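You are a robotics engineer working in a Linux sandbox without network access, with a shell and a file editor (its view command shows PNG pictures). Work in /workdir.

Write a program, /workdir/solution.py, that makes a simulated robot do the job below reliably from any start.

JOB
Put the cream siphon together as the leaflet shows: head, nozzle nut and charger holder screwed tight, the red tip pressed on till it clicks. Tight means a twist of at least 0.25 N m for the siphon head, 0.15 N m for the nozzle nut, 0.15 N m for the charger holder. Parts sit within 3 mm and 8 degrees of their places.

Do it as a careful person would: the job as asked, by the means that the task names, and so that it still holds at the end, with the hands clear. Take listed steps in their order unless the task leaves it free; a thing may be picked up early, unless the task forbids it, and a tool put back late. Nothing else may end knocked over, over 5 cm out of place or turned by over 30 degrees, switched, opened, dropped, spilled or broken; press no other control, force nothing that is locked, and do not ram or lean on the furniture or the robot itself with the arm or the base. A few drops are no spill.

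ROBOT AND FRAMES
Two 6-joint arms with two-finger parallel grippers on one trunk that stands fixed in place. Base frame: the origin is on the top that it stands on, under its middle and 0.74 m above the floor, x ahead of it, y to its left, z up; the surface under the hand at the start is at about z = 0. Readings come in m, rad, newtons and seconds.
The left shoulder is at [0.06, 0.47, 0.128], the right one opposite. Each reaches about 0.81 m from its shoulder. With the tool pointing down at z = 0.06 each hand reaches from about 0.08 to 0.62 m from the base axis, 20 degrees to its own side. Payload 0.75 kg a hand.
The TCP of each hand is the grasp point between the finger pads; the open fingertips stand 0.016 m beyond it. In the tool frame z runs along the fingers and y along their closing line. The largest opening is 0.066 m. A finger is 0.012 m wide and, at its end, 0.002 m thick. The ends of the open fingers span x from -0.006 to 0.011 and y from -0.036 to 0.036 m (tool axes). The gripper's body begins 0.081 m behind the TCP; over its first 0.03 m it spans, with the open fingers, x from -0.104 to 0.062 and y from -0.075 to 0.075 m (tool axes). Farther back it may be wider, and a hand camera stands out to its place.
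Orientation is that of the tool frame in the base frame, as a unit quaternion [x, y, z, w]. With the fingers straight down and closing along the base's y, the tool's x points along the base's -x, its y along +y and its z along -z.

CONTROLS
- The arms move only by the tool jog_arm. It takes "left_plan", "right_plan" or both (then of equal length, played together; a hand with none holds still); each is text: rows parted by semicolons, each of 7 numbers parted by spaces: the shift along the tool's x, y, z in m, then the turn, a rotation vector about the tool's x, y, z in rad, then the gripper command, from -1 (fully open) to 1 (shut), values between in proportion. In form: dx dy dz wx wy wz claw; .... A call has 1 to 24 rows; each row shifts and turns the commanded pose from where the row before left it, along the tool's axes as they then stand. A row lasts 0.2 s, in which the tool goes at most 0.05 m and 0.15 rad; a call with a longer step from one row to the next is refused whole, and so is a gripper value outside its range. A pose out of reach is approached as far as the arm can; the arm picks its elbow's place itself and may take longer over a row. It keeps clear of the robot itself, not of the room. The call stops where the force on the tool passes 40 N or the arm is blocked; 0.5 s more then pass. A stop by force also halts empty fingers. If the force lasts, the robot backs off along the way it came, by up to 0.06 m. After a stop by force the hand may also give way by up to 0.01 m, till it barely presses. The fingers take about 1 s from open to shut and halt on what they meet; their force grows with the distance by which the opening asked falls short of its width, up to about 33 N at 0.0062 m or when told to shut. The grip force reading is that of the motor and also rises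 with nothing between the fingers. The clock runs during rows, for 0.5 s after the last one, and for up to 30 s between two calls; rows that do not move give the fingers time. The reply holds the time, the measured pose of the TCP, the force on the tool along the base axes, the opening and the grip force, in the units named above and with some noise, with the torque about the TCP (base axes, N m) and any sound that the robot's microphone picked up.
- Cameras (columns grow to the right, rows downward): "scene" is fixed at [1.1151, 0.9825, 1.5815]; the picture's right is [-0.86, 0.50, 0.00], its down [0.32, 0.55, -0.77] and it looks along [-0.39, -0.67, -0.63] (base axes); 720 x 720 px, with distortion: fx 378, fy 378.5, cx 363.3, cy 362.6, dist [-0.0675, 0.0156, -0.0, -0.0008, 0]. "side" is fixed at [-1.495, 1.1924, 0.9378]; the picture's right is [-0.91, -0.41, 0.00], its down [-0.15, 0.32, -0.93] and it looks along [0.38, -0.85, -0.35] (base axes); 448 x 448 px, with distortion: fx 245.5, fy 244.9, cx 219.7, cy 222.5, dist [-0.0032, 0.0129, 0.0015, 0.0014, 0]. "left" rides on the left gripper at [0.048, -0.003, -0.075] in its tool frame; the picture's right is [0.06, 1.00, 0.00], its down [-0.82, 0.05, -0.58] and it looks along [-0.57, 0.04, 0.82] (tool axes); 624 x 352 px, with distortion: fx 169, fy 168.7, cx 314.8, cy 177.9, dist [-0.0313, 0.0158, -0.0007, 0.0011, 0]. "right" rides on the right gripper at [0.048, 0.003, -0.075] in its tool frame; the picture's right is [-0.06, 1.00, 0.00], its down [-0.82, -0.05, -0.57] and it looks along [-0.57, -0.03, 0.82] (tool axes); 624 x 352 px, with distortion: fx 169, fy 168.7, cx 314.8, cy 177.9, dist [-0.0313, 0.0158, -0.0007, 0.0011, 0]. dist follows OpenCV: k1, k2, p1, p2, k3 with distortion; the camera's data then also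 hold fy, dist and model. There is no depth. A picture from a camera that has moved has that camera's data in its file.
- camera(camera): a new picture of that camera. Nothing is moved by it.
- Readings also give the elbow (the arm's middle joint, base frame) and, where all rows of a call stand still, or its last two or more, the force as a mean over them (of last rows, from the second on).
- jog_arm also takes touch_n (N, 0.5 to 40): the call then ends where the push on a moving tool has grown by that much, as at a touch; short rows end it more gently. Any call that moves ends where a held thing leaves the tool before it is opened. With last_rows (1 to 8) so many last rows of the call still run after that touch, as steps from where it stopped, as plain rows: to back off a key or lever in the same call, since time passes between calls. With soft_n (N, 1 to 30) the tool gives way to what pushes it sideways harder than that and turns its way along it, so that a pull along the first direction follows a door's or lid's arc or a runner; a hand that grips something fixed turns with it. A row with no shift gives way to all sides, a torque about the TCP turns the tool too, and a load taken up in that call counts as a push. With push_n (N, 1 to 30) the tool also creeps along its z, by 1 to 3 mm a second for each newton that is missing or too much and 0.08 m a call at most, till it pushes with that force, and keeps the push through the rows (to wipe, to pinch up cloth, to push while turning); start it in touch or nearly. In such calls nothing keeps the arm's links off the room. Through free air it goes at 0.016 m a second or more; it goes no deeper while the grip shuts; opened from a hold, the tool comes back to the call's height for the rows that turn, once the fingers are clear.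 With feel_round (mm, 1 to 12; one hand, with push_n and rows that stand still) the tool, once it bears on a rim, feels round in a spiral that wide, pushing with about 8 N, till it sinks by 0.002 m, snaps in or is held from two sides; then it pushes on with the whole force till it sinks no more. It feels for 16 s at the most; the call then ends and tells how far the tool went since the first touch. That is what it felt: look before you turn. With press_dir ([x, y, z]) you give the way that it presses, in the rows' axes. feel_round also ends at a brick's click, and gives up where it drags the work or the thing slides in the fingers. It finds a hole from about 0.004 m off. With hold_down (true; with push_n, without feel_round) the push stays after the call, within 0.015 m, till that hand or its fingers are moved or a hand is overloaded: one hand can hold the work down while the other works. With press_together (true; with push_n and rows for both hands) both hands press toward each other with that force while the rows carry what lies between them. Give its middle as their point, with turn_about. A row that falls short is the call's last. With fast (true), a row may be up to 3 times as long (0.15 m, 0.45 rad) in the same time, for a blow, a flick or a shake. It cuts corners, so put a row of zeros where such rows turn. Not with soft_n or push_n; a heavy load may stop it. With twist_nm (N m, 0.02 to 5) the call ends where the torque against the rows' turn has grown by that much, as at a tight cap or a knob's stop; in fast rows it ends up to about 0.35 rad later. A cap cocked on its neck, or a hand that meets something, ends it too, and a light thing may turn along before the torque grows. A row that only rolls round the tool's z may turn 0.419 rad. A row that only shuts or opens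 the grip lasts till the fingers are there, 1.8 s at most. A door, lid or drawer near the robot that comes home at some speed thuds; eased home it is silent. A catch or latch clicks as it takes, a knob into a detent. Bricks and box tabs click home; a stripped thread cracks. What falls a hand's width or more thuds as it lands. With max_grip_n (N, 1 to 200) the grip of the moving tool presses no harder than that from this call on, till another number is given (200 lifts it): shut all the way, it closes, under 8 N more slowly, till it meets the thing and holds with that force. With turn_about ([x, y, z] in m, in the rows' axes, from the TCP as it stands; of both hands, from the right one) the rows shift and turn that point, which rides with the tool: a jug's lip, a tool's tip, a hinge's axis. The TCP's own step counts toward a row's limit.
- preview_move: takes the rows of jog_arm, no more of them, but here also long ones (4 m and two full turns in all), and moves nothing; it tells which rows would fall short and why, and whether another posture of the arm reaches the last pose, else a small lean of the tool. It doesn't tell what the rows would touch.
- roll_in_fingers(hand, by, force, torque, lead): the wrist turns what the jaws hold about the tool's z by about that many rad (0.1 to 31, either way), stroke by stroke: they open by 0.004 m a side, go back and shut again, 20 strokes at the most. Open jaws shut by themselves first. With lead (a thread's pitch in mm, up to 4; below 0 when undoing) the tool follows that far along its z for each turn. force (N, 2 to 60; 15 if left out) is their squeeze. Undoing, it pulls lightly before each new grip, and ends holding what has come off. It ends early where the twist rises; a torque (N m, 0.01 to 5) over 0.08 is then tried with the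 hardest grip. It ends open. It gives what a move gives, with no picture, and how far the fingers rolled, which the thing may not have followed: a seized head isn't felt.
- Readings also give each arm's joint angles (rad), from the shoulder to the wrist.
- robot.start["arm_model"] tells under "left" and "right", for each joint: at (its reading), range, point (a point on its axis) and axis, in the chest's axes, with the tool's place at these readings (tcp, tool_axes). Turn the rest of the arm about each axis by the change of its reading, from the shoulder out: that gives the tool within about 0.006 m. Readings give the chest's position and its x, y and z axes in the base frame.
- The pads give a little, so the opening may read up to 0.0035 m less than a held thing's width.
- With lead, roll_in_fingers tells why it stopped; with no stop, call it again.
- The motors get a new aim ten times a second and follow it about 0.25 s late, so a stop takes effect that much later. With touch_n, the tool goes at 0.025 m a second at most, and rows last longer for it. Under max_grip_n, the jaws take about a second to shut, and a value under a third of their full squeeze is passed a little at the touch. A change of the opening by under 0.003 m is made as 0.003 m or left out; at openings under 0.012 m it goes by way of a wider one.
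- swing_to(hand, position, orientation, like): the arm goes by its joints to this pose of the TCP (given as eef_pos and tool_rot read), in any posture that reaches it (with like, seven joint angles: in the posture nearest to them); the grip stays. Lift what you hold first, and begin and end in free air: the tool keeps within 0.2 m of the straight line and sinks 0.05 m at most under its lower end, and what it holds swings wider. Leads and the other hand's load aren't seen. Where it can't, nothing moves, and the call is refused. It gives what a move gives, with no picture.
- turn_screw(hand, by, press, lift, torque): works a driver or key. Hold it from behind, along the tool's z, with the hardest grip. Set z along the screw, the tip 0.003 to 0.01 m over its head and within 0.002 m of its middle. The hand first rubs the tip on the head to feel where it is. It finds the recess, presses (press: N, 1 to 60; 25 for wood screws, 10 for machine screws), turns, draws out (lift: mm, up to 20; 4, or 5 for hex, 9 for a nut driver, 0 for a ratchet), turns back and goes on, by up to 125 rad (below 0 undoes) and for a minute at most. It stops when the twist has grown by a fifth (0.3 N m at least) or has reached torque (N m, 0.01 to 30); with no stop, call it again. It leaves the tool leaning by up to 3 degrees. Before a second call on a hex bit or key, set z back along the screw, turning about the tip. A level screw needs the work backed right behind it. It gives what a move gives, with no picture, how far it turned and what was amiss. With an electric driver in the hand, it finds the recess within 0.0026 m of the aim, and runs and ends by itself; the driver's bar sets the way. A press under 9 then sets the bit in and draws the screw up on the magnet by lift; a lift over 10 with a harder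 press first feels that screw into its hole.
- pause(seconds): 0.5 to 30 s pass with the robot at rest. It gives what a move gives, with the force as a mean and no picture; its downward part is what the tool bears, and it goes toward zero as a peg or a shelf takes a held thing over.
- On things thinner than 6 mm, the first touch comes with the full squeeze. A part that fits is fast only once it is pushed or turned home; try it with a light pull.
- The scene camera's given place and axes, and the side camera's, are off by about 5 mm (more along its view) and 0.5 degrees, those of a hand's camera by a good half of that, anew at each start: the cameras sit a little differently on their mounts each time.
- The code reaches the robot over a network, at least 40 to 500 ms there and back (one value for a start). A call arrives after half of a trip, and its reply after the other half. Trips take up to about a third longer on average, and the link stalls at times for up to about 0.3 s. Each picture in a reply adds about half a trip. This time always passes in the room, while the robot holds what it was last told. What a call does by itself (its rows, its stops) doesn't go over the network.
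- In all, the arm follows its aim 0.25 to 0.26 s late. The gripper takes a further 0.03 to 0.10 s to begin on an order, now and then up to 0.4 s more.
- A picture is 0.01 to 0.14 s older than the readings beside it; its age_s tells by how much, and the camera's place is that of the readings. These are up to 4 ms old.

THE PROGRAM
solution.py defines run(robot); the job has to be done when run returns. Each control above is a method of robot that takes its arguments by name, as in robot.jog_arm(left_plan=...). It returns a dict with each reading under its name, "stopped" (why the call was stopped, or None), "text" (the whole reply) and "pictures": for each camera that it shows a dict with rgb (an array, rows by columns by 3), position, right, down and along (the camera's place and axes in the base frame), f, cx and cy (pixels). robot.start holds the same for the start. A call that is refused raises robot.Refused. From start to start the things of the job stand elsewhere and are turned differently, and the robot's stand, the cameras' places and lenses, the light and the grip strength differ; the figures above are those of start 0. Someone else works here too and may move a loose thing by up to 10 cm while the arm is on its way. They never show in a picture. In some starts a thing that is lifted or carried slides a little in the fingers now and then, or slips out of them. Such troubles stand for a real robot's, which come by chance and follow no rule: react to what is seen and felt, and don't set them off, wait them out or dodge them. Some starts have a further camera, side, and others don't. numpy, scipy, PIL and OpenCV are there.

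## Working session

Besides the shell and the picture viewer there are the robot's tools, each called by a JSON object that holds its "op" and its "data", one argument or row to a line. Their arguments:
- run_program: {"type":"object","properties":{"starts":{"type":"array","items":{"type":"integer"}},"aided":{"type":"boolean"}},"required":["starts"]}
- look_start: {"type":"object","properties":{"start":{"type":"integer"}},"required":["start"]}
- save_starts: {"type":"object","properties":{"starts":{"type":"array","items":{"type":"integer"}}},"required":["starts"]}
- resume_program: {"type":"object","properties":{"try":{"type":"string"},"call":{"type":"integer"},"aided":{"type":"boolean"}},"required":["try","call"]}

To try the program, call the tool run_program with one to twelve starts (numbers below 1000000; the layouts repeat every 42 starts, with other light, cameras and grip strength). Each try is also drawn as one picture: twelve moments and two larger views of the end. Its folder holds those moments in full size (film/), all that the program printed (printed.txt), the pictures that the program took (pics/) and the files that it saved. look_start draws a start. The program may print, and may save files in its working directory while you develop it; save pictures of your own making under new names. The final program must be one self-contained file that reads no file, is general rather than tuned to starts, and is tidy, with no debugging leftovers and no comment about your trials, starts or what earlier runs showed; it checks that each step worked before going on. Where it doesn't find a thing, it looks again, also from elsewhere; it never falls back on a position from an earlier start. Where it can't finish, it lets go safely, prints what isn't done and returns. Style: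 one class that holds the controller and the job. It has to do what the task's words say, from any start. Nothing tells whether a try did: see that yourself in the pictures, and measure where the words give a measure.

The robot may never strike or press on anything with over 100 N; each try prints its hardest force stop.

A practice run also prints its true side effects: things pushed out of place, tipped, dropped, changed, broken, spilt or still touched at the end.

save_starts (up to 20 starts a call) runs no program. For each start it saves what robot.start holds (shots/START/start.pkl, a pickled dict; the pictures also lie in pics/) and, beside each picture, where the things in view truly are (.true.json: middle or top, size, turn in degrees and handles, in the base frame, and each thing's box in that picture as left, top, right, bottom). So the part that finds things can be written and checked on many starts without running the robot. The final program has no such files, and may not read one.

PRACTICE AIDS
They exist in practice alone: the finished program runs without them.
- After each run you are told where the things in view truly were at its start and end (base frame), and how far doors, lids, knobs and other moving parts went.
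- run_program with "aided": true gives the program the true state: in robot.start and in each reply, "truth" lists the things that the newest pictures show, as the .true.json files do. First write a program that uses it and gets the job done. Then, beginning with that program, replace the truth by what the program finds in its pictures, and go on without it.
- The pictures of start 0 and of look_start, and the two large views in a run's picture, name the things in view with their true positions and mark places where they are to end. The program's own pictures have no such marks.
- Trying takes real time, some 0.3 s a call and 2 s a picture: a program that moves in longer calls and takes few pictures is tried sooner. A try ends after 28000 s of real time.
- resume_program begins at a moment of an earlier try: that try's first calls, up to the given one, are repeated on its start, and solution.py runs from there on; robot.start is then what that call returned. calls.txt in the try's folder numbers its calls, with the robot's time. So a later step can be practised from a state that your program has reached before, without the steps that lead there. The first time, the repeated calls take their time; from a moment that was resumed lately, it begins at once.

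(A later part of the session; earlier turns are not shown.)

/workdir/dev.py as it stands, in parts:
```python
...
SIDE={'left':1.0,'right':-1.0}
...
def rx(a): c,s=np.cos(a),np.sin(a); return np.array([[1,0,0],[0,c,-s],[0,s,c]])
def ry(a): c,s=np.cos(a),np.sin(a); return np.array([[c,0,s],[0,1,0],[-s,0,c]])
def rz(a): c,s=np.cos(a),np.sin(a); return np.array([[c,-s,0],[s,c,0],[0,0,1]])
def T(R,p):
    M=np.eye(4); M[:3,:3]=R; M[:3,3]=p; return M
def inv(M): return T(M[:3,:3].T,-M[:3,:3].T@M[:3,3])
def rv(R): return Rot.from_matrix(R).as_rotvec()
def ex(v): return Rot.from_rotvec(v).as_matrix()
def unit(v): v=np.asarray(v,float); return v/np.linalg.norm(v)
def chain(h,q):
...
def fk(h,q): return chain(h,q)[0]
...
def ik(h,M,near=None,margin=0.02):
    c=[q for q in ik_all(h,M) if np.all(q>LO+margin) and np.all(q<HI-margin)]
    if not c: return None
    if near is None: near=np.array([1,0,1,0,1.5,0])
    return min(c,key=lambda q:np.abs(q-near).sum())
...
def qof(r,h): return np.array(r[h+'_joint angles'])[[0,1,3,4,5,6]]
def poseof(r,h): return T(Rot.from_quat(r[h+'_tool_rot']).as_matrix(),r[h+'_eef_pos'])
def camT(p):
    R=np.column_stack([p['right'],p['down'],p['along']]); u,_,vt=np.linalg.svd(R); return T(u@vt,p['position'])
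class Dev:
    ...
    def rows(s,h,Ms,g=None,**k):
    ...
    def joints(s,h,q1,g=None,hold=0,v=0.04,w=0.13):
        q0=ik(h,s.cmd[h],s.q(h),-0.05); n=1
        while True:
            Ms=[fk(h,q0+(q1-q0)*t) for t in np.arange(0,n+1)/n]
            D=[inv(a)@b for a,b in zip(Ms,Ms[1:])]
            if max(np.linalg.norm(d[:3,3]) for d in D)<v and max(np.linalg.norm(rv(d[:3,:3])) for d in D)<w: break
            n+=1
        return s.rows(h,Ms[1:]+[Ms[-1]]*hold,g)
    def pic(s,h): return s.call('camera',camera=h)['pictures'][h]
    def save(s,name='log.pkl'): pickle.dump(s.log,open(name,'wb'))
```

View /workdir/v/a.png

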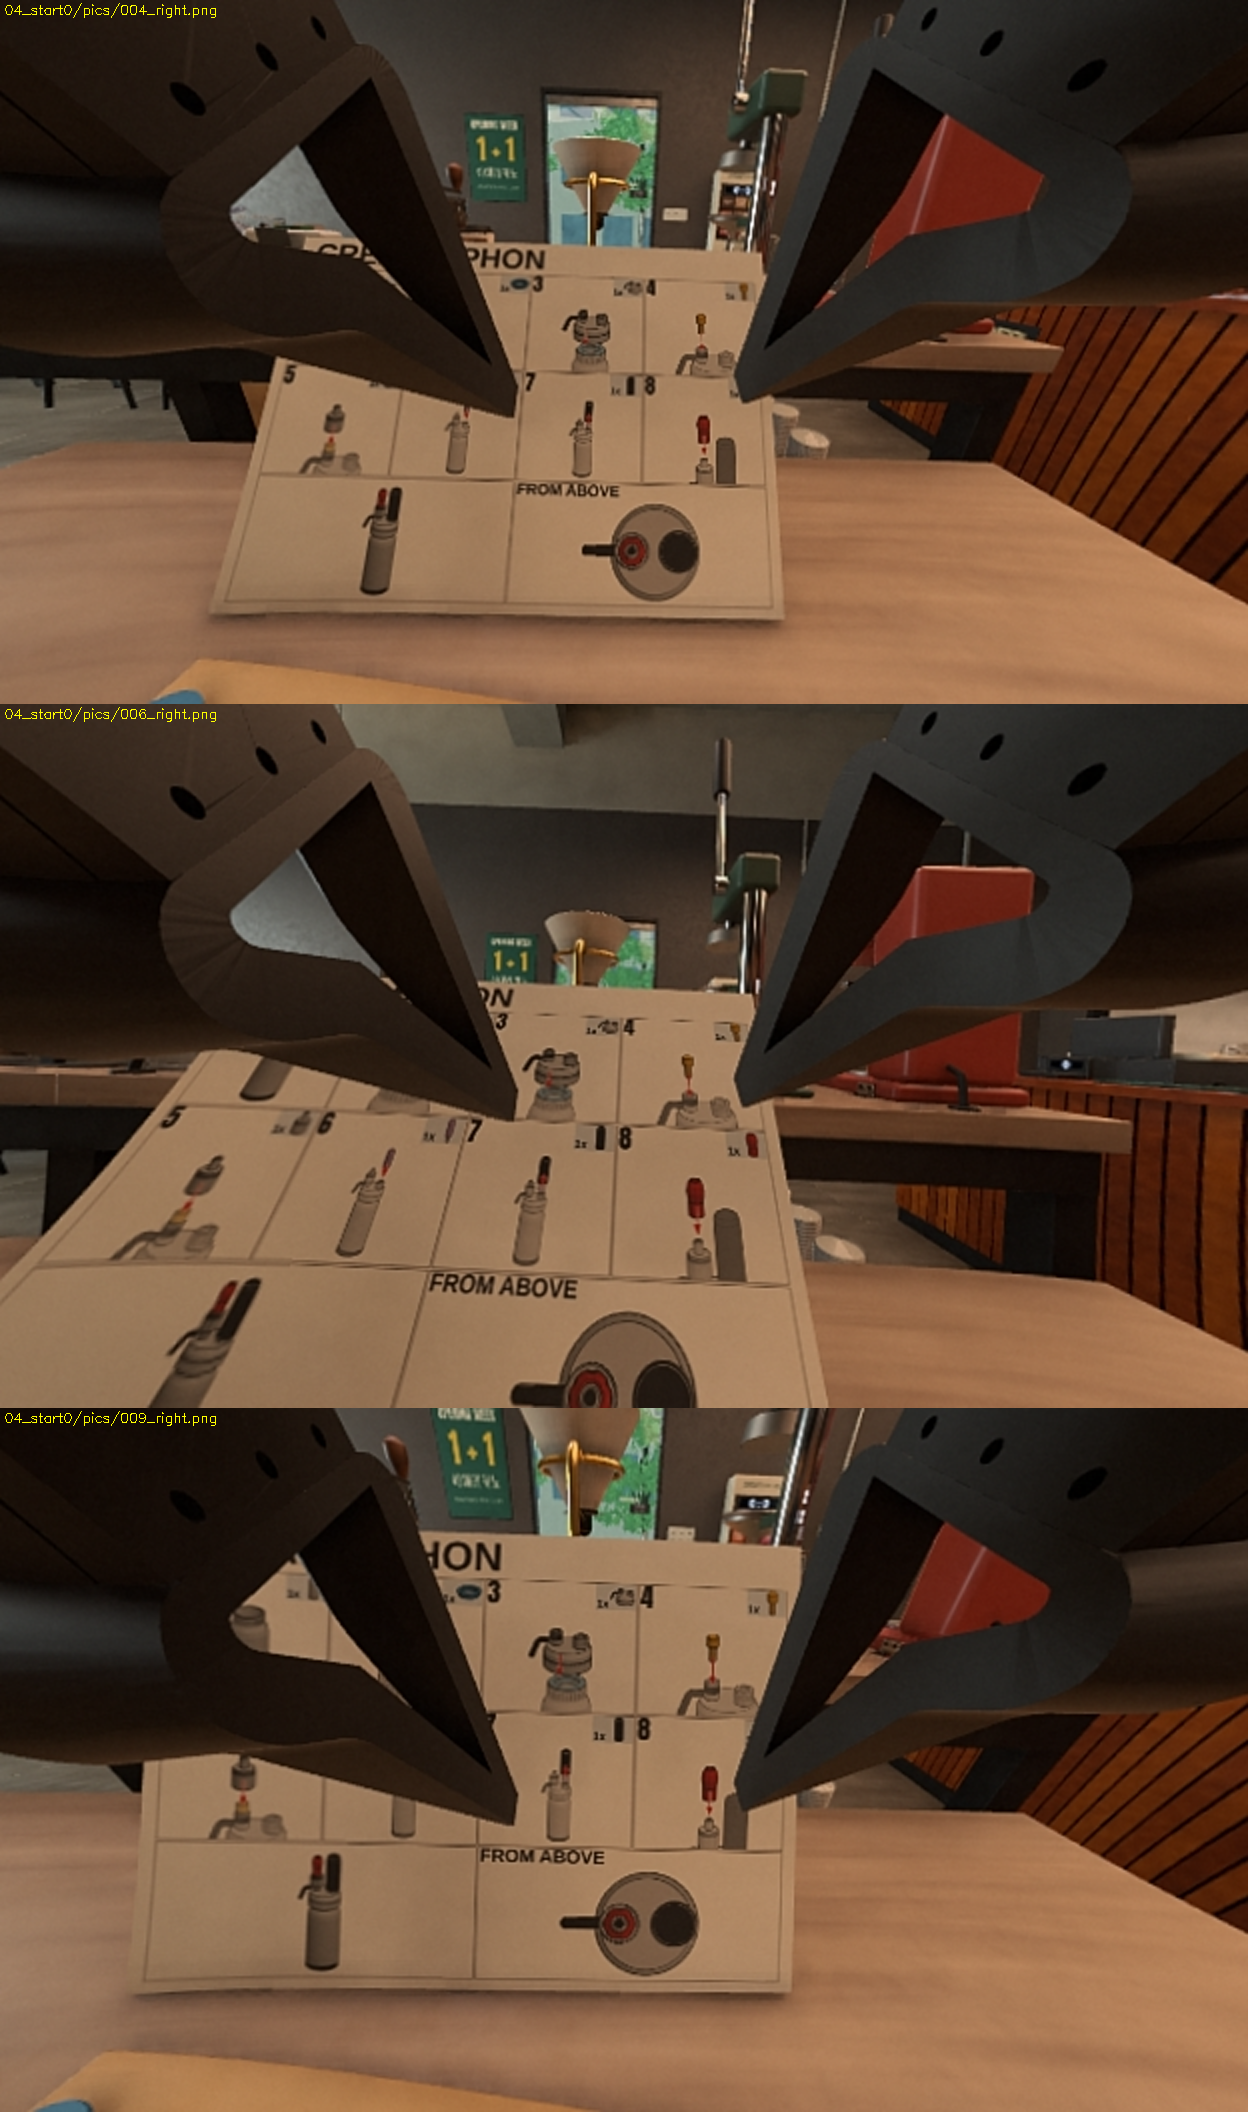

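View /workdir/v/b.png

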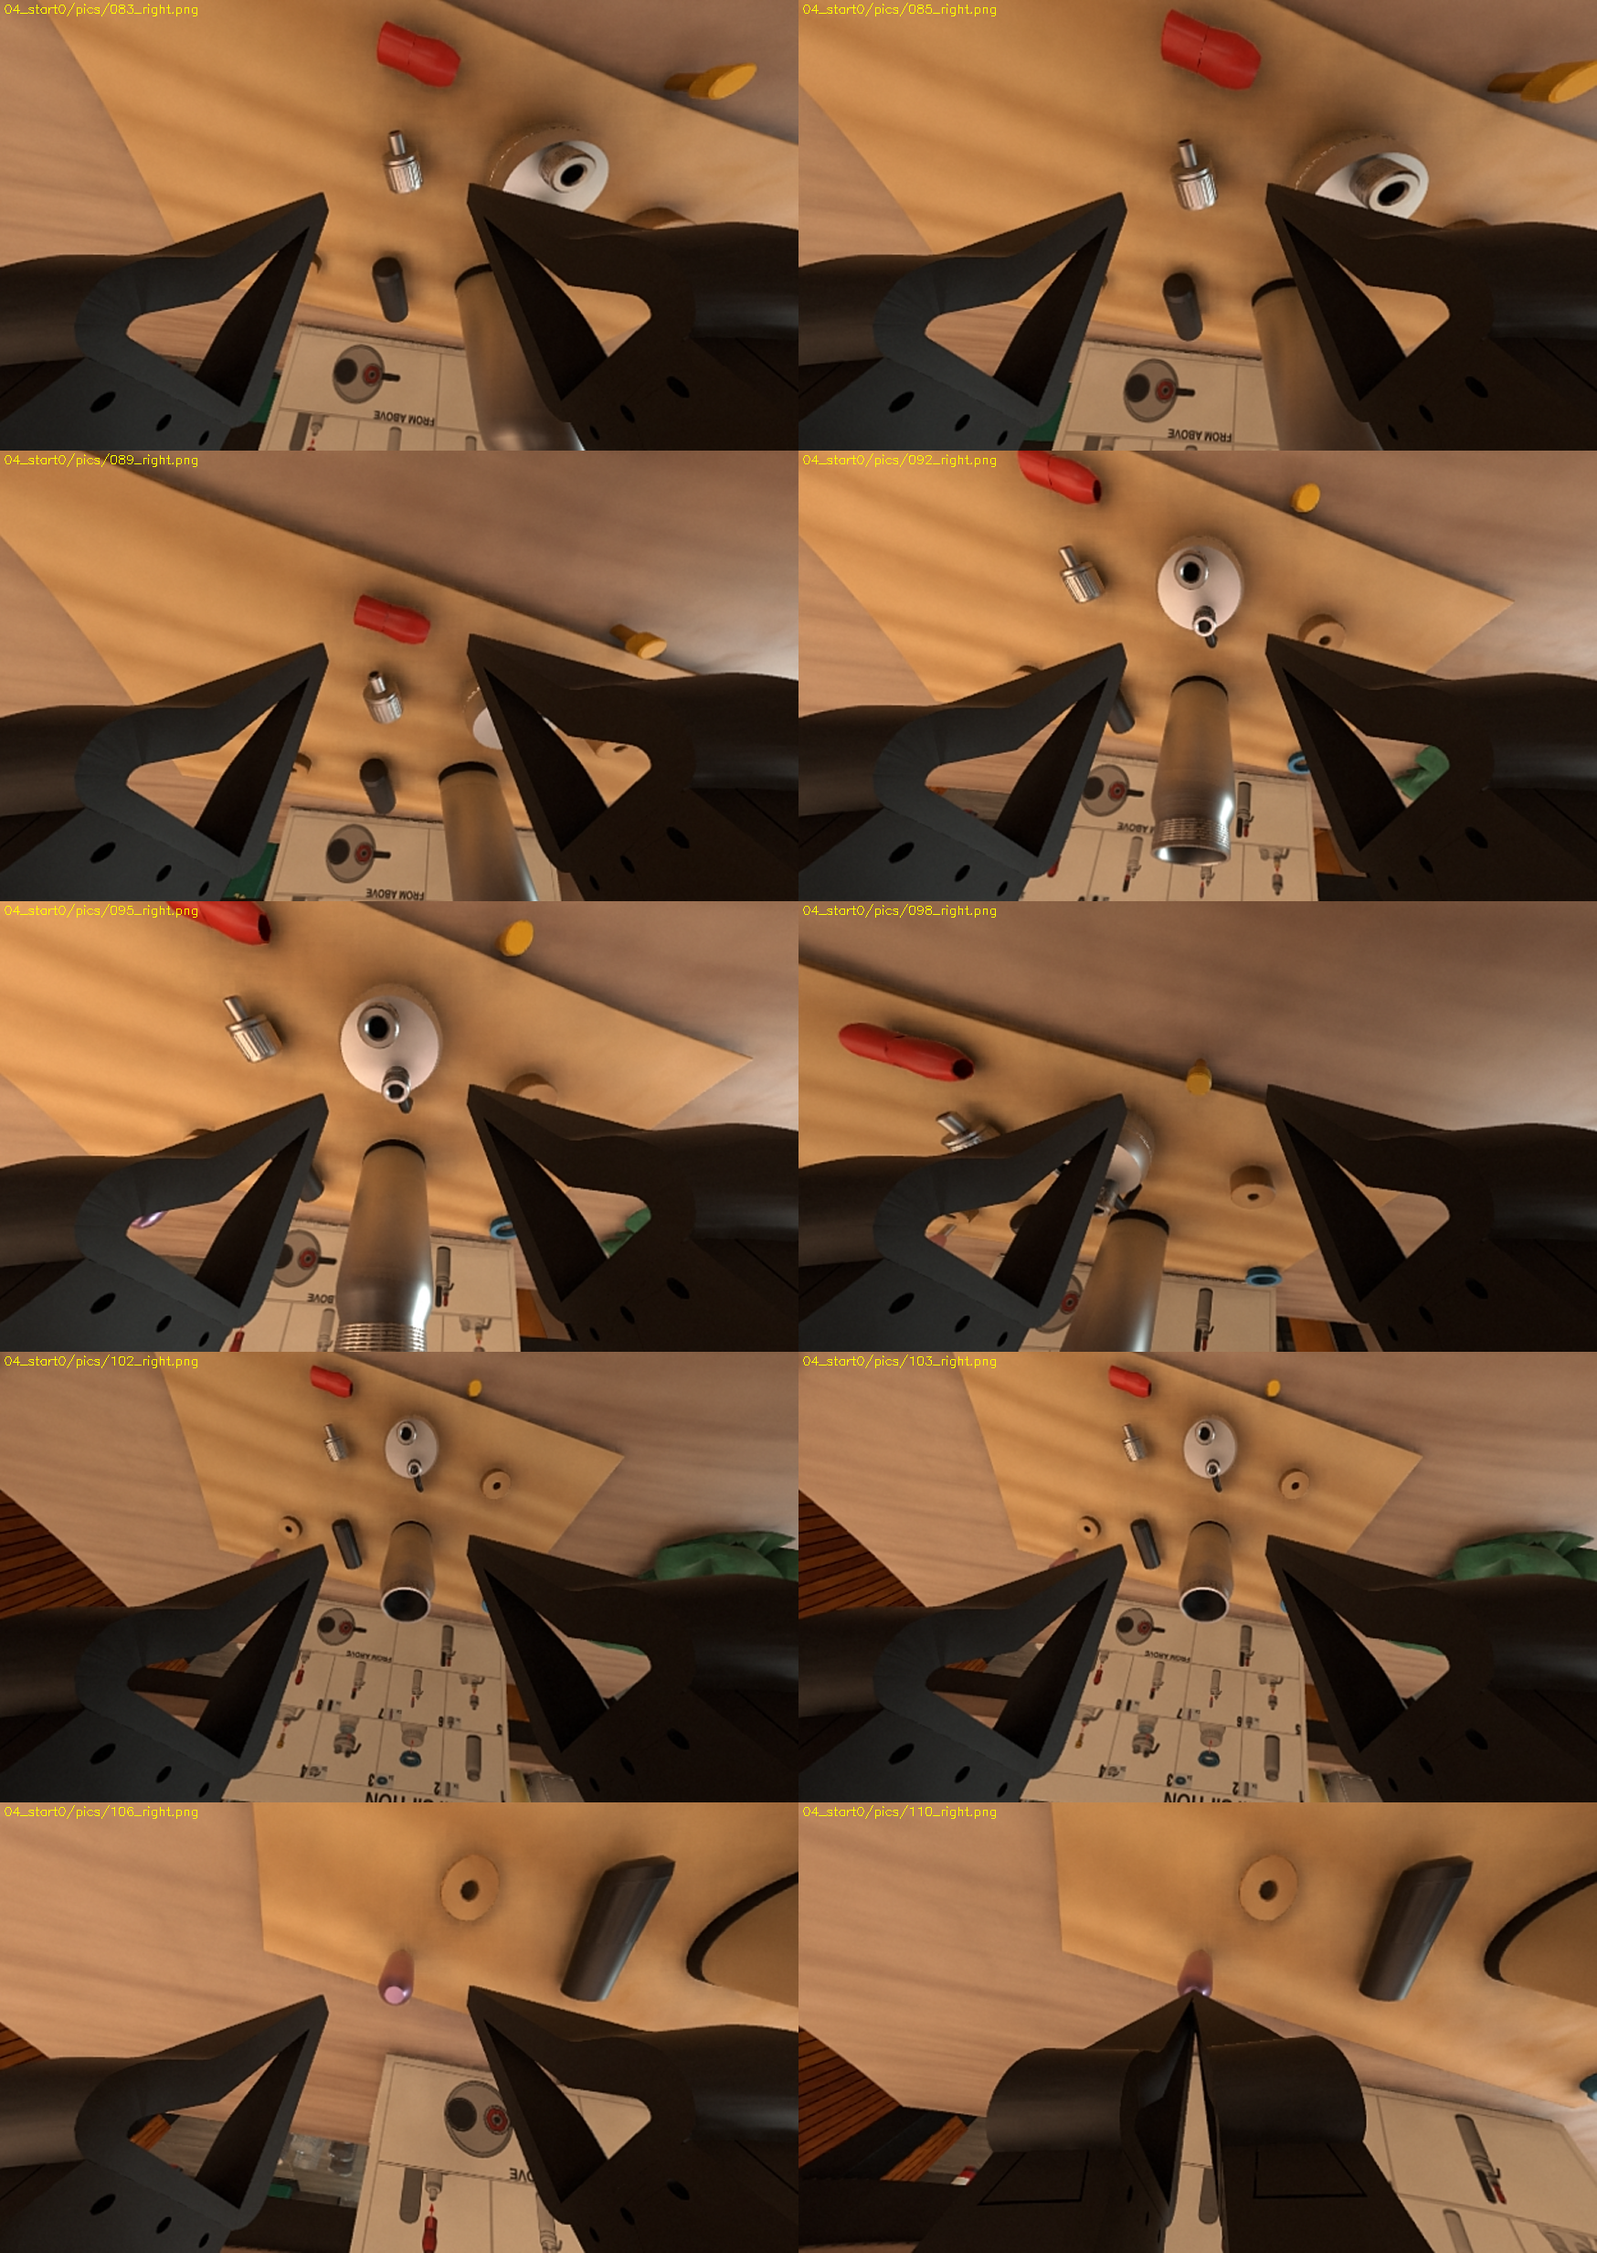

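```bash
cd /workdir; cat > sfm.py <<'EOF'
from dev import *
import cv2, sys
from scipy.optimize import least_squares
from scipy.sparse import lil_matrix
np.set_printoptions(precision=4,suppress=True,linewidth=170)
def K(p): return np.array([[p['f'],0,p['cx']],[0,p['fy'],p['cy']],[0,0,1]])
def undist(p,uv):
    return cv2.undistortPointsIter(np.asarray(uv,np.float64).reshape(-1,1,2),K(p),np.array(p['dist']),None,None,(3,50,1e-10)).reshape(-1,2)
def finger_mask():
    m=np.full((352,624),255,np.uint8)
    cv2.fillPoly(m,[np.array([[0,188],[130,186],[255,140],[266,162],[222,300],[190,351],[0,351]]),np.array([[623,165],[490,168],[364,134],[357,158],[425,296],[460,351],[623,351]])],0)
    return m
def views(log,hands=('left','right')):
    out=[]
    for i,(n,k,r,cmd) in enumerate(log):
        if n=='camera' and k['camera'] in hands:
            h=k['camera']; out.append(dict(h=h,p=r['pictures'][h],q=qof(r,h),r=r,cmd=cmd[h],i=i,w=r[h+'_grip_width']))
    return out
def feats(v):
    g=cv2.cvtColor(v['p']['rgb'],cv2.COLOR_RGB2GRAY)
    k,d=cv2.SIFT_create(contrastThreshold=0.02).detectAndCompute(g,finger_mask())
    d=np.sqrt(d/d.sum(1,keepdims=True))
    uv=np.array([x.pt for x in k])-0.25
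    v['uv']=uv; v['d']=d; v['n']=undist(v['p'],uv); v['C']=camT(v['p'])
def match(a,b,tol=0.1):
    S=a['d']@b['d'].T; j=S.argmax(1); s=np.sort(S,1)[:,-2:]; ok=(S.argmax(0)[j]==np.arange(len(j)))&(np.sqrt(2-2*s[:,1].clip(max=1))<0.8*np.sqrt(2-2*s[:,0].clip(max=1)))
    i=np.nonzero(ok)[0]; j=j[i]
    if len(i)<10: return None
    ra=np.c_[a['n'][i],np.ones(len(i))]@a['C'][:3,:3].T; rb=np.c_[b['n'][j],np.ones(len(i))]@b['C'][:3,:3].T
    ra/=np.linalg.norm(ra,axis=1)[:,None]; rb/=np.linalg.norm(rb,axis=1)[:,None]
    t=unit(b['C'][:3,3]-a['C'][:3,3]); n=np.cross(t,ra); n/=np.linalg.norm(n,axis=1)[:,None]
    k=np.abs((n*rb).sum(1))<0.2; i,j=i[k],j[k]
    if len(i)<10: return None
    E,m=cv2.findEssentialMat(a['n'][i],b['n'][j],np.eye(3),cv2.RANSAC,0.999,1.0/169)
    if m is None: return None
    m=m.ravel()>0
    return (i[m],j[m]) if m.sum()>=10 else None
def tracks(V):
    par={}
    def f(x):
        while par.setdefault(x,x)!=x: x=par[x]
        return x
    for a in range(len(V)):
        for b in range(a+1,len(V)):
            m=match(V[a],V[b])
            if m is None: continue
            for i,j in zip(*m): par[f((a,i))]=f((b,j))
    G={}
    for x in list(par): G.setdefault(f(x),[]).append(x)
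    return [g for g in G.values() if len(g)>=3 and len({x[0] for x in g})==len(g)]
if __name__=='__main__':
    log=pickle.load(open(sys.argv[1]+'/log.pkl','rb')); V=[v for v in views(log) if v['w']>0.06]
    for v in V: feats(v)
    tr=tracks(V); print(len(V),[len(v['uv']) for v in V]); print(len(tr),np.bincount([x[0] for t in tr for x in t]))
    pickle.dump((V,tr),open(sys.argv[1]+'/tracks.pkl','wb'))
EOF
time python3 sfm.py runs/004_start0
```

```text
Traceback (most recent call last):
  File "/workdir/sfm.py", line 52, in <module>
    log=pickle.load(open(sys.argv[1]+'/log.pkl','rb')); V=[v for v in views(log) if v['w']>0.06]
                                                                      ~~~~~^^^^^
  File "/workdir/sfm.py", line 17, in views
    h=k['camera']; out.append(dict(h=h,p=r['pictures'][h],q=qof(r,h),r=r,cmd=cmd[h],i=i,w=r[h+'_grip_width']))
                                                            ~~~^^^^^
  File "/workdir/dev.py", line 47, in qof
    def qof(r,h): return np.array(r[h+'_joint angles'])[[0,1,3,4,5,6]]
                                  ~^^^^^^^^^^^^^^^^^^^
KeyError: 'right_joint angles'

real	0m0.510s
user	0m0.548s
sys	0m0.102s
```

```bash
cd /workdir; python3 - <<'EOF'
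from dev import *
np.set_printoptions(precision=5,suppress=True,linewidth=160)
for h in SIDE:
    A=[];B=[];I=set()
    for st in range(40):
        s=pickle.load(open(f'shots/{st}/start.pkl','rb'))
        m=s['arm_model'][h]; q=np.array(m['at'])[[0,1,3,4,5,6]]
        X=inv(fk(h,q))@camT(s['pictures'][h]); A.append(np.r_[X[:3,3],rv(X[:3,:3])])
        X=inv(poseof(s,h))@camT(s['pictures'][h]); B.append(np.r_[X[:3,3],rv(X[:3,:3])])
        P=s['pictures'][h]; I.add((P['f'],P['fy'],P['cx'],P['cy'],tuple(P['dist']),P['rgb'].shape))
    print(h,np.mean(A,0),np.std(A,0)); print(h,np.mean(B,0),np.std(B,0)); print(I)
print([ (st,list(pickle.load(open(f'shots/{st}/start.pkl','rb'))['pictures'])) for st in range(0,40,7)])
print([pickle.load(open(f'shots/{st}/start.pkl','rb'))['pictures']['scene']['position'] for st in range(0,40,7)])
EOF
python3 - <<'EOF'
import re
s=open('/workdir/sfm.py').read()
s=s.replace("""    for i,(n,k,r,cmd) in enumerate(log):
        if n=='camera' and k['camera'] in hands:
            h=k['camera']; out.append(dict(h=h,p=r['pictures'][h],q=qof(r,h),r=r,cmd=cmd[h],i=i,w=r[h+'_grip_width']))""","""    for i,(n,k,r,cmd) in enumerate(log):
        if 'left_eef_pos' in r: last=r
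        if n=='camera' and k['camera'] in hands:
            h=k['camera']; p=r['pictures'][h]
            out.append(dict(h=h,p=p,q=ik(h,camT(p)@inv(MOUNT[h]),qof(last,h),-0.1),q0=qof(last,h),r=last,truth=r.get('truth'),cmd=cmd[h] if cmd else None,i=i,w=last[h+'_grip_width']))""")
open('/workdir/sfm.py','w').write(s)
EOF
```

```text
left [ 0.04666 -0.00191 -0.07487 -0.49093 -0.46212  1.45862] [0.00015 0.00012 0.00017 0.00089 0.00074 0.00094]
left [ 0.0467  -0.00186 -0.07491 -0.4905  -0.46148  1.45943] [0.00021 0.00018 0.00021 0.00126 0.00131 0.00112]
{(169.0, 168.7, 314.8, 177.9, (np.float64(-0.0313), np.float64(0.0158), np.float64(-0.0007), np.float64(0.0011), np.float64(0.0)), (352, 624, 3))}
right [ 0.04784  0.00341 -0.07487 -0.46961 -0.49889  1.57499] [0.00029 0.00014 0.0002  0.00094 0.00075 0.0009 ]
right [ 0.04782  0.0034  -0.07491 -0.46884 -0.4981   1.57426] [0.0003  0.00015 0.00023 0.00149 0.0012  0.00096]
{(169.0, 168.7, 314.8, 177.9, (np.float64(-0.0313), np.float64(0.0158), np.float64(-0.0007), np.float64(0.0011), np.float64(0.0)), (352, 624, 3))}
[(0, ['scene', 'right', 'left', 'side']), (7, ['scene', 'right', 'left', 'side']), (14, ['scene', 'right', 'left', 'side']), (21, ['scene', 'right', 'left', 'side']), (28, ['scene', 'right', 'left', 'side']), (35, ['scene', 'right', 'left', 'side'])]
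[array([1.1151, 0.9825, 1.5815]), array([-1.757 ,  0.8118,  0.9481]), array([1.061 , 1.4969, 0.7558]), array([-0.2799,  2.9296,  1.0754]), array([-0.0864,  0.003 ,  0.6541]), array([-0.1941,  2.389 ,  0.808 ])]
```

```bash
cd /workdir; cat >> dev.py <<'EOF'
MOUNT={'left':T(ex([-0.49093,-0.46212,1.45862]),[0.04666,-0.00191,-0.07487]),'right':T(ex([-0.46961,-0.49889,1.57499]),[0.04784,0.00341,-0.07487])}
EOF
time python3 sfm.py runs/004_start0
cat > ba.py <<'EOF'
from sfm import *
def triang(C,rays):
    A=np.zeros((3,3)); b=np.zeros(3)
    for c,r in zip(C,rays):
        P=np.eye(3)-np.outer(r,r); A+=P; b+=P@c
    return np.linalg.solve(A+1e-6*np.eye(3),b)
def skew(v):
    S=np.zeros(v.shape[:-1]+(3,3)); S[...,0,1]=-v[...,2]; S[...,0,2]=v[...,1]; S[...,1,0]=v[...,2]; S[...,1,2]=-v[...,0]; S[...,2,0]=-v[...,1]; S[...,2,1]=v[...,0]; return S
def bundle(V,tr,model,x0,sig,iters=25,X=None,scales=None,verbose=False):
    """model(x)-> (n,4,4) camera poses; bearing residuals in px"""
    ci=np.array([a for t in tr for a,b in t]); pi=np.array([k for k,t in enumerate(tr) for _ in t])
    ob=np.array([V[a]['n'][b] for t in tr for a,b in t]); ob=np.c_[ob,np.ones(len(ob))]; ob/=np.linalg.norm(ob,axis=1)[:,None]
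    x=x0.copy(); C=model(x); n=len(V); m=len(tr)
    if X is None:
        X=[]
        for k in range(m):
            s=pi==k; c=C[ci[s]]; r=np.einsum('nij,nj->ni',c[:,:3,:3],ob[s]); p=triang(c[:,:3,3],r)
            dd=np.mean(((p-c[:,:3,3])*r).sum(1))
            if not 0.1<dd<3: p=c[0,:3,3]+r[0]*1.0
            X.append(p)
        X=np.array(X)
    for it in range(iters):
        sc=max(0.5,10*0.7**it) if scales is None else scales
        C=model(x); D=np.zeros((n,6,len(x)))
        for j in range(len(x)):
            e=np.zeros(len(x)); e[j]=1e-6; C2=model(x+e)
            D[:,:3,j]=(C2[:,:3,3]-C[:,:3,3])/1e-6; dR=C2[:,:3,:3]@C[:,:3,:3].transpose(0,2,1); D[:,3:,j]=np.stack([dR[:,2,1],dR[:,0,2],dR[:,1,0]],1)/1e-6
        d=X[pi]-C[ci,:3,3]; L=np.linalg.norm(d,axis=1); u=d/L[:,None]; ow=np.einsum('nij,nj->ni',C[ci,:3,:3],ob)
        r=(u-ow)*169; e=np.linalg.norm(r,axis=1); w=1/(1+(e/sc)**2)/0.3**2
        Jp=(np.eye(3)-u[:,:,None]*u[:,None,:])/L[:,None,None]*169; Jc=np.concatenate([-Jp,skew(ow)*169],2)
        Hp=np.zeros((m,3,3)); np.add.at(Hp,pi,w[:,None,None]*Jp.transpose(0,2,1)@Jp)
        Lp=np.zeros(m); Lp[pi]=L; Hp+=np.eye(3)*(1/(0.3*Lp)**2)[:,None,None]
        gp=np.zeros((m,3)); np.add.at(gp,pi,w[:,None]*np.einsum('nij,ni->nj',Jp,r))
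        Hc=np.zeros((n,6,6)); np.add.at(Hc,ci,w[:,None,None]*Jc.transpose(0,2,1)@Jc)
        gc=np.zeros((n,6)); np.add.at(gc,ci,w[:,None]*np.einsum('nij,ni->nj',Jc,r))
        B=np.zeros((m,n,6,3)); B[pi,ci]=w[:,None,None]*Jc.transpose(0,2,1)@Jp; B=B.reshape(m,6*n,3)
        Hi=np.linalg.inv(Hp); BH=B@Hi
        S=-BH.transpose(1,0,2).reshape(6*n,-1)@B.transpose(1,0,2).reshape(6*n,-1).T
        for i in range(n): S[6*i:6*i+6,6*i:6*i+6]+=Hc[i]
        g=gc.ravel()-np.einsum('mij,mj->i',BH,gp); Df=D.reshape(6*n,-1)
        H=Df.T@S@Df+np.diag(1/sig**2); dx=-np.linalg.solve(H,Df.T@g+(x-x0)/sig**2)
        dX=-np.einsum('mij,mj->mi',Hi,gp+np.einsum('mij,i->mj',B,Df@dx))
        nr=np.linalg.norm(dX,axis=1); dX*=np.minimum(1,0.4*Lp/np.maximum(nr,1e-9))[:,None]
        x=x+dx; X=X+dX
        if verbose: print(it,np.median(e),np.mean(e<1))
    return x,X,e,np.sqrt(np.diag(np.linalg.inv(H))),ci,pi
EOF
cat > t1.py <<'EOF'
from ba import *
V,tr=pickle.load(open('runs/004_start0/tracks.pkl','rb')); n=len(V)
def model(x):
    Mt=T(ex(x[9:12]),x[6:9]); 
    return np.array([fk(v['h'],v['q']+x[:6]+x[12+6*i:18+6*i])@Mt@MOUNT[v['h']] for i,v in enumerate(V)])
sig=np.r_[[0.04]*6,[0.003]*3,[0.02]*3,[0.01]*(6*n)]
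x,X,e,sd,ci,pi=bundle(V,tr,model,np.zeros(12+6*n),sig,iters=16)
print(np.median(e),np.mean(e<1)); print(x[:12]); print(sd[:12])
for i,v in enumerate(V):
    qc=ik(v['h'],v['cmd'],v['q'],-0.1)
    print(i,np.round(v['q'],2),np.round(1000*x[12+6*i:18+6*i]),np.round(1000*sd[12+6*i:18+6*i]),np.round(1000*(qc-v['q'])))
EOF
time python3 t1.py
```

```text
38 [654, 628, 568, 676, 945, 848, 590, 661, 633, 386, 478, 321, 800, 693, 649, 401, 670, 819, 373, 568, 567, 701, 698, 345, 954, 741, 599, 511, 731, 246, 226, 208, 350, 271, 189, 462, 489, 281]
722 [115  90 116  93 112  84 102  61 124  73  88  81  81  54 176  68 148 155  51  60 102 136 112  47 152 157 187  41  71  39  32  25  57  43   5 135 136  33]
0.21929705864610058 0.8294596165020337
[-0.0077  0.0038  0.0008 -0.0515  0.0112 -0.0396  0.0009  0.0029  0.0011  0.0002  0.0019 -0.0099]
[0.007  0.0057 0.0043 0.0056 0.0043 0.0181 0.0007 0.0006 0.001  0.0023 0.0022 0.0179]
0 [ 1.06  0.39  1.1  -0.56  1.46  1.24] [ 1.  3. -5. -1.  4. -2.] [2. 2. 3. 2. 3. 3.] [  3.   2.   4.  -6. -12.  11.]
1 [ 1.04  0.32  1.45 -0.91  1.18  1.48] [ 1. -1.  5. -4. -1.  3.] [2. 3. 4. 3. 4. 4.] [ -6. -26.   7.  -7. -10.   0.]
2 [ 0.89  0.49  1.01 -0.35  1.44  1.07] [-1.  0.  1. -2. -1. -0.] [2. 3. 4. 2. 3. 2.] [-2. 10. -7. -2. -2. -3.]
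3 [ 1.1   0.08  1.65 -0.51  1.3   2.29] [ 3.  1.  3. -4. -0.  5.] [3. 3. 4. 4. 4. 4.] [ -1. -22.  13.   1.  -3.  -2.]
4 [ 1.15  0.27  1.22 -0.25  1.12 -0.51] [-1. -2.  0.  2.  1. -3.] [3. 3. 5. 4. 4. 3.] [ -1.   9.  -7.   5. -10.  -5.]
5 [ 0.82  0.05  1.42 -0.35  1.59  1.42] [ 0.  1. -2. -1.  2. -0.] [3. 4. 5. 3. 4. 4.] [ -1. -20.  11.  -6.   1.   8.]
6 [ 1.17  0.14  1.47 -0.22  1.45  1.98] [ 0.  1.  1. -1. -2.  0.] [2. 3. 4. 3. 4. 3.] [ 4.  6. 14.  5. -8.  7.]
7 [ 0.83  0.4   0.78  0.25  2.   -1.02] [-3. -1. -1.  3.  0. -1.] [3. 4. 7. 4. 5. 3.] [-1.  4.  5.  2. -4. -5.]
8 [ 0.99  0.31  1.25 -0.18  1.56 -0.12] [ 0. -1.  2.  0. -2. -1.] [2. 2. 3. 2. 3. 2.] [  3. -26.   6.  -2.  -5.   3.]
9 [ 0.96  0.46  0.9  -0.09  2.06 -0.7 ] [-1. -1.  2.  1. -2. -1.] [2. 4. 5. 3. 4. 3.] [-2.  8. -6.  2.  1. -7.]
10 [ 1.2   0.03  1.58 -0.49  1.72 -0.25] [ 2. -0.  2.  0. -1.  1.] [3. 3. 4. 3. 4. 4.] [ -2. -20.   7.  -2.  -2.   2.]
11 [0.81 0.11 1.51 0.2  1.69 0.17] [-0.  2. -3.  0.  1.  2.] [3. 3. 4. 3. 4. 4.] [-1. 11. -6.  2. -5.  7.]
12 [ 1.38  0.72  0.5  -0.36  1.65  2.13] [-2.  3. -4.  1.  0. -1.] [3. 5. 8. 4. 5. 3.] [ -2. -10.  20.   4. -12.   2.]
13 [1.12 0.66 0.65 0.18 1.41 0.95] [-0.  3. -2. -3. -3.  1.] [3. 4. 7. 4. 5. 4.] [ -5. -48.  29.  11. -24. -10.]
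14 [0.76 0.53 0.71 0.26 1.79 0.44] [-1. -2.  3. -0. -4. -0.] [2. 3. 6. 3. 4. 3.] [ -6. -37.  21.   1.  -7.  -8.]
15 [ 0.78  0.23  1.35 -0.05  1.49  1.05] [ 1. -2.  4. -3. -4.  2.] [2. 3. 4. 3. 4. 3.] [ -1. -30.  13.  -2.  -5.   0.]
16 [ 1.    0.32  1.17 -0.17  1.36  0.88] [-0.  0. -2. -0.  1. -0.] [2. 2. 4. 2. 3. 2.] [  1.  17. -22.   1.  -0.  -6.]
17 [ 0.99  0.29  1.21 -0.44  1.45  0.36] [ 1.  1. -2. -1.  3. -1.] [2. 2. 3. 2. 3. 3.] [ -3. -30.  12.   0.  -2.  -3.]
18 [1.06 0.18 1.45 0.23 1.7  0.21] [-1. -0. -1. -1. -0. -1.] [3. 3. 4. 3. 4. 3.] [ -1. -14.  -4.   6.   6.  -4.]
19 [0.62 0.3  0.97 0.14 1.93 1.66] [-1.  0. -1. -1. -0.  0.] [4. 4. 7. 4. 5. 4.] [ 2.  7. -4. -6.  1.  5.]
20 [ 1.03  0.42  1.   -0.33  1.56 -1.01] [-0. -2.  3. -1. -2. -1.] [2. 3. 5. 3. 4. 3.] [ 2.  3.  6. -2. -6. -2.]
21 [ 0.93  0.13  1.52 -0.34  1.3   0.07] [ 2. -0. -1. -2.  2.  1.] [2. 2. 3. 3. 3. 3.] [ -2. -22.  11.  -4.  -5.  10.]
22 [ 1.08  0.43  0.74 -0.12  1.75  2.01] [ 2. -1.  2. -3. -2.  0.] [3. 4. 7. 3. 5. 3.] [-0.  3.  3.  4. -5.  3.]
23 [ 1.16  0.44  1.11 -0.1   2.01 -0.  ] [ 1.  2. -1. -0. -1.  1.] [3. 4. 5. 3. 4. 4.] [  1. -17.   7.   3.   5. -10.]
24 [ 0.99  0.18  1.25 -0.27  1.25 -0.16] [ 2. -1.  1. -3. -0. -0.] [2. 3. 4. 3. 3. 3.] [ -2. -18.  -2.  -3.  -3.   1.]
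25 [ 1.23 -0.14  1.58 -0.32  1.83  0.33] [ 0. -1.  2.  1. -4. -2.] [4. 3. 4. 2. 4. 4.] [ -8. -21.  14.  -0.   2.  -4.]
26 [0.76 0.14 1.28 0.25 1.58 0.51] [ 0.  0. -3. -1.  0.  2.] [3. 3. 4. 2. 3. 3.] [-1.  8. -9. -0. -4.  4.]
27 [ 1.02  0.43  1.07  0.45  1.81 -0.29] [-0. -0. -4.  1.  0.  6.] [3. 3. 6. 3. 5. 4.] [ 2.  3.  0. 10. -3. -6.]
28 [ 0.9   0.82  0.43  0.52  1.65 -0.13] [-1.  4. -2. -0. -6.  0.] [3. 5. 8. 3. 5. 4.] [ -6. -13.  34.   7. -21. -11.]
29 [ 1.18  0.31  1.65 -0.01  1.2   1.18] [ 1.  2. -0. -2.  0.  2.] [3. 4. 5. 4. 5. 4.] [  0. -27.   7.   5.   1.   1.]
30 [ 1.18  0.32  1.7  -0.01  1.1   1.18] [-3. -4. -1.  8.  4. -6.] [3. 3. 5. 4. 6. 4.] [-1.  9.  5.  6.  1.  1.]
31 [ 1.3   0.3   1.75 -0.01  1.08  1.3 ] [-3. -4.  5.  2.  0. -7.] [5. 4. 5. 5. 7. 6.] [ 1.  8.  8.  9.  1. -0.]
32 [ 1.22  0.55  1.14 -0.01  1.45  1.22] [ 2. -0.  5. -2. -4.  2.] [2. 3. 4. 3. 4. 3.] [ -6.  13. -13.   9.   2.  -7.]
33 [ 1.22  0.58  1.17 -0.01  1.38  1.22] [ 2.  1.  0. -1.  0.  2.] [3. 3. 4. 3. 4. 3.] [ -4.   5.  20.   9. -13.  -4.]
34 [ 1.35  0.78  0.95 -0.01  1.42  1.35] [2. 1. 2. 0. 1. 1.] [7. 7. 8. 9. 9. 8.] [ 4. -2.  5.  9. -9.  6.]
35 [ 1.19  0.73  0.43 -0.01  2.02  1.19] [-1. -1.  2.  3. -1.  1.] [2. 4. 7. 3. 4. 3.] [ -6. -52.  33.   8. -16.  -2.]
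36 [ 1.19  0.73  0.43 -0.01  2.02  1.19] [-1. -0.  0.  4.  0.  1.] [2. 4. 7. 3. 4. 3.] [ -6. -52.  33.   8. -16.  -2.]
37 [0.71 0.24 1.7  0.   1.21 0.7 ] [ -6.   1. -10.   8.  19. -11.] [3. 3. 5. 4. 6. 5.] [ -2. -26.  14.  -2.  -5.   1.]/workdir/dev.py:15: RuntimeWarning: invalid value encountered in divide
  def unit(v): v=np.asarray(v,float); return v/np.linalg.norm(v)

real	0m7.007s
user	0m12.467s
sys	0m0.308s

real	0m5.801s
user	0m7.494s
sys	0m0.128s
```

```bash
cd /workdir; cat > t1.py <<'EOF'
from ba import *
V,tr=pickle.load(open('runs/004_start0/tracks.pkl','rb')); n=len(V)
def grav(h,q):
    M,a,p=chain(h,q); S,E,W=p[0],p[2],p[3]
    pts=[((S+E)/2,0.8,1),((E+W)/2,0.7,2),(W+0.09*M[:3,2]-0.02*M[:3,0],0.9,5)]
    return np.array([sum(m*9.81*np.cross(c-p[j],[0,0,-1])@a[j] for c,m,l in pts if l>=j) for j in range(6)])
for v in V: v['g']=grav(v['h'],v['q']); v['dq']=ik(v['h'],v['cmd'],v['q'],-0.1)-v['q']
gm=np.mean([v['g'] for v in V],0); print(gm,np.std([v['g'] for v in V],0))
def run(name,feat,fs,noise=0.0):
    k=len(feat(V[0])); F=np.array([feat(v) for v in V]).reshape(n,k,6)
    def model(x):
        Mt=T(ex(x[9:12]),x[6:9]); c=x[12:12+6*k].reshape(k,6); z=x[12+6*k:].reshape(-1,6) if noise else np.zeros((n,6))
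        return np.array([fk(v['h'],v['q']+x[:6]+(F[i]*c).sum(0)+z[i])@Mt@MOUNT[v['h']] for i,v in enumerate(V)])
    sig=np.r_[[0.04]*6,[0.003]*3,[0.006]*3,np.repeat(fs,6),[noise]*(6*n if noise else 0)]
    x,X,e,sd,ci,pi=bundle(V,tr,model,np.zeros(len(sig)),sig,iters=16)
    print(name,'med %.3f'%np.median(e),'cost %.1f'%np.log(1+(e/0.5)**2).sum()); print(x[:12+6*k].reshape(-1,6)*1000); 
    if k: print('sd',sd[12:12+6*k].reshape(-1,6)*1000)
    if noise: print('noise rms',x[12+6*k:].reshape(-1,6).std(0)*1000)
    return x,X,model
run('const',lambda v:[],[])
run('noise',lambda v:[],[],0.001)
run('grav',lambda v:[v['g']-gm],[0.03])
run('lag',lambda v:[v['dq']],[0.3])
run('sin',lambda v:[np.sin(v['q']),np.cos(v['q'])],[0.02,0.02])
run('grav+lag+sin',lambda v:[v['g']-gm,v['dq'],np.sin(v['q']),np.cos(v['q'])],[0.03,0.3,0.02,0.02])
run('grav+lag+noise',lambda v:[v['g']-gm,v['dq']],[0.03,0.3],0.001)
EOF
time python3 t1.py
```

```text
[0.     6.7969 3.7099 0.147  0.131  0.0043] [0.     1.0798 0.2155 0.2381 0.1536 0.0423]
const med 0.243 cost 4250.5
[[-15.0558   7.048   -2.152  -49.9534   4.7482 -52.0876]
 [  0.7853   3.1881   1.5208   1.0732   2.3659  -1.172 ]]
noise med 0.221 cost 4134.4
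[[-13.8377   5.886   -1.4644 -50.8245   6.2657 -50.954 ]
 [  0.8776   3.1036   0.8918   0.6857   1.9644  -1.1465]]
noise rms [0.3196 0.3383 0.2974 0.4721 0.4219 0.4668]
grav med 0.239 cost 4236.9
[[-14.8357   6.9528  -2.6485 -50.0095   5.8175 -52.1312]
 [  1.0088   3.1487   0.966    0.7788   2.1539  -1.173 ]
 [  0.      -0.0334  -0.8594  -1.5557  -1.9623   7.6542]]
sd [[30.      0.0614  0.3306  0.6467  0.7387  2.0854]]
lag med 0.242 cost 4240.9
[[-15.0769   6.695   -2.1853 -49.9453   5.135  -51.9517]
 [  0.7978   3.131    1.5383   0.9446   2.199   -1.1689]
 [  5.2455  -6.6438   5.0931 -30.3688  12.1478  -2.0092]]
sd [[11.6486  2.7897  4.9996 17.3844 11.7162 15.1359]]
sin med 0.236 cost 4221.1
[[ -8.2716  11.8052  -1.1724 -51.3957  11.0065 -51.8078]
 [  0.9973   3.1203   1.1064   0.8582   1.7147  -1.1657]
 [ -7.3618   0.3242  -1.2549   0.7504  -5.9187   0.286 ]
 [ -4.9299  -2.9132  -2.6948   1.2321  -1.553   -0.7146]]
sd [[2.5052 1.1082 0.9754 0.4547 1.5515 0.2338]
 [1.6857 1.9415 0.7448 0.9051 0.4679 0.2629]]
grav+lag+sin med 0.236 cost 4213.3
[[ -8.7754  10.3666  -2.9628 -50.8948  11.436  -51.8411]
 [  0.9232   3.1134   1.0529   0.6248   1.3271  -1.1664]
 [  0.      -0.8239   1.2006   3.5697  -1.6756   0.2642]
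 [  7.3889  -7.836   -2.4617 -24.7278  14.2791   6.6146]
 [ -6.6879   3.5131  -0.7902   3.7217  -5.6989   0.6086]
 [ -3.9106  -2.8189  -1.5565   0.7346  -0.6394  -0.3032]]
sd [[30.      0.8294  1.2328  1.9714  1.3162  3.2159]
 [15.0595  3.286   6.0919 27.2188 14.3992 16.5762]
 [ 2.9058  5.2271  1.4489  1.4012  1.7224  0.2673]
 [ 2.0036  2.4756  1.0883  1.1139  0.9955  0.356 ]]
grav+lag+noise med 0.221 cost 4135.4
[[-14.1177   5.1132  -1.5337 -50.8648   6.8999 -50.9543]
 [  0.9981   3.1162   0.4645   0.6076   1.9787  -1.1465]
 [ -0.      -0.0394  -1.7041  -1.5795  -0.5029   9.2006]
 [-17.2102  -3.067    6.6824  11.3001  25.6583  31.2226]]
sd [[30.      0.227   1.5894  1.9588  2.3199  6.1799]
 [65.3988 12.1994 29.1374 87.3175 50.223  50.0214]]
noise rms [0.3074 0.331  0.274  0.4428 0.4086 0.4661]
real	0m16.779s
user	0m24.051s
sys	0m0.310s
```

```bash
cd /workdir; cat >> dev.py <<'EOF'
def down(yaw,tilt=0.0,lean=0.0):
    """tool pointing down, camera looking toward heading yaw; tilt pitches the fingers toward that heading"""
    return rz(yaw)@ry(-tilt)@rx(lean)@np.diag([-1,1,-1.0])
def rough_points(h,q):
    M,a,p=chain(h,q); P=[]
    for z,xs,ys in [(0.016,(-.006,.011),.036),(-0.02,(-.015,.015),.05),(-0.05,(-.025,.025),.07),(-0.081,(-.104,.062),.075),(-0.11,(-.104,.062),.075),(-0.15,(-.104,.05),.06),(-0.2,(-.04,.04),.04)]:
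        for x in np.linspace(*xs,7):
            for y in np.linspace(-ys,ys,9): P.append([x,y,z])
    return np.array(P)@M[:3,:3].T+M[:3,3]
EOF
cat > solution.py <<'EOF'
import sys; sys.path.insert(0,'/workdir')
from dev import *
OFF={'right':np.array([-15,7,-2,-50,5,-52])*1e-3,'left':np.zeros(6)}
def run(robot):
    d=Dev(robot); tr={t['name']:t for t in robot.start['truth']}
    obs=[(np.array(t['centre']),max(t['size'][:2] if t['tilt']<45 else t['size'])/2,t['foot_top_z'][1]) for n,t in tr.items() if 'board' not in n and 'leaflet' not in n and 'size' in t]
    obs+=[(np.array([0.46,0.45,0]),0.17,0.13)]
    def clear(h,q,m):
        P=rough_points(h,q)
        if P[:,2].min()<0.018+m or P[:,0].max()>0.47: return False
        return all(not np.any((np.hypot(*(P[:,:2]-c[:2]).T)<r+m)&(P[:,2]<z+m)) for c,r,z in obs)
    def path_ok(h,q0,q1,m): return all(clear(h,q0+(q1-q0)*t,m) for t in np.linspace(0,1,25))
    def go(h,p,R,g=None,m=0.012):
        q=ik(h,T(R,p),d.q(h))
        if q is None: print('no ik',h,p); return False
        d.joints(h,q-OFF[h],g=g,hold=2); return True
    rng=np.random.default_rng(1)
    try:
        # left arm calibration
        go('right',[0.25,-0.33,0.3],down(0.3)); n=0
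        while n<12:
            p=np.array([rng.uniform(0.2,0.4),rng.uniform(0.0,0.25),rng.uniform(0.22,0.3)])
            R=down(rng.uniform(-2.0,1.2),rng.uniform(-0.5,0.5),rng.uniform(-0.5,0.5))
            q=ik('left',T(R,p),d.q('left'))
            if q is None or abs(q[3])>1.5: continue
            go('left',p,R); d.pic('left'); n+=1
        # right camera looks at the left gripper
        go('left',[0.2,0.12,0.2],down(0)); go('right',[0.2,-0.05,0.25],down(1.57,1.2))
        for yaw,g in [(0,-1),(-1.57,-1),(-3.14,-1),(-3.14,1),(-3.9,1)]:
            go('left',[0.2,0.12,0.2],down(yaw),g=g); d.rows('left',[d.cmd['left']]*4); d.pic('right'); d.pic('left')
        go('left',[0.2,0.12,0.2],down(-1.57),g=-1)
        go('left',[0.2,0.35,0.3],down(-0.5))
        h='right'; go(h,[0.25,-0.2,0.28],down(0.8))
        for name,dz,cnt in [('nozzle nut',0,3),('tulip tip',0,2),('siphon head',0.01,4),('valve piston',0,2),('charger holder',0,3),('gas charger',0,2),('siphon bottle',0.06,3)]:
            c=np.array(tr[name]['centre'])+[0,0,dz]; used=[]
            for k in range(cnt):
                best=None
                for _ in range(1500):
                    yaw=rng.uniform(-1.5,3.5); tilt=rng.uniform(0.0,0.9); R=down(yaw,tilt)
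                    ray=MOUNT[h][:3,:3]@unit([0,rng.uniform(-0.55,0.2),1]); dist=rng.uniform(0.075,0.15)
                    p=c-R@(MOUNT[h][:3,3]+ray*dist); q=ik(h,T(R,p),d.q(h),0.1)
                    if q is None or abs(q[3])>1.7 or q[4]<0: continue
                    v=R@ray; s=-dist*10-0.6*abs(v[2])+(min(1.0,min(np.linalg.norm(v-u) for u in used)) if used else 0)*1.5
                    if best is not None and s<best[0]: continue
                    qu=ik(h,T(R,[p[0],p[1],0.24]),q,0.05)
                    if qu is None or not path_ok(h,qu,q,0.011) or not path_ok(h,d.q(h)+OFF[h],qu,0.02): continue
                    best=(s,q,qu,v)
                if best is None: print('none',name); continue
                s,q,qu,v=best; used.append(v)
                d.joints(h,qu-OFF[h]); d.joints(h,q-OFF[h],hold=2,v=0.03); d.pic(h); d.joints(h,qu-OFF[h])
    finally:
        d.save()
EOF
```

```text
(no output)
```

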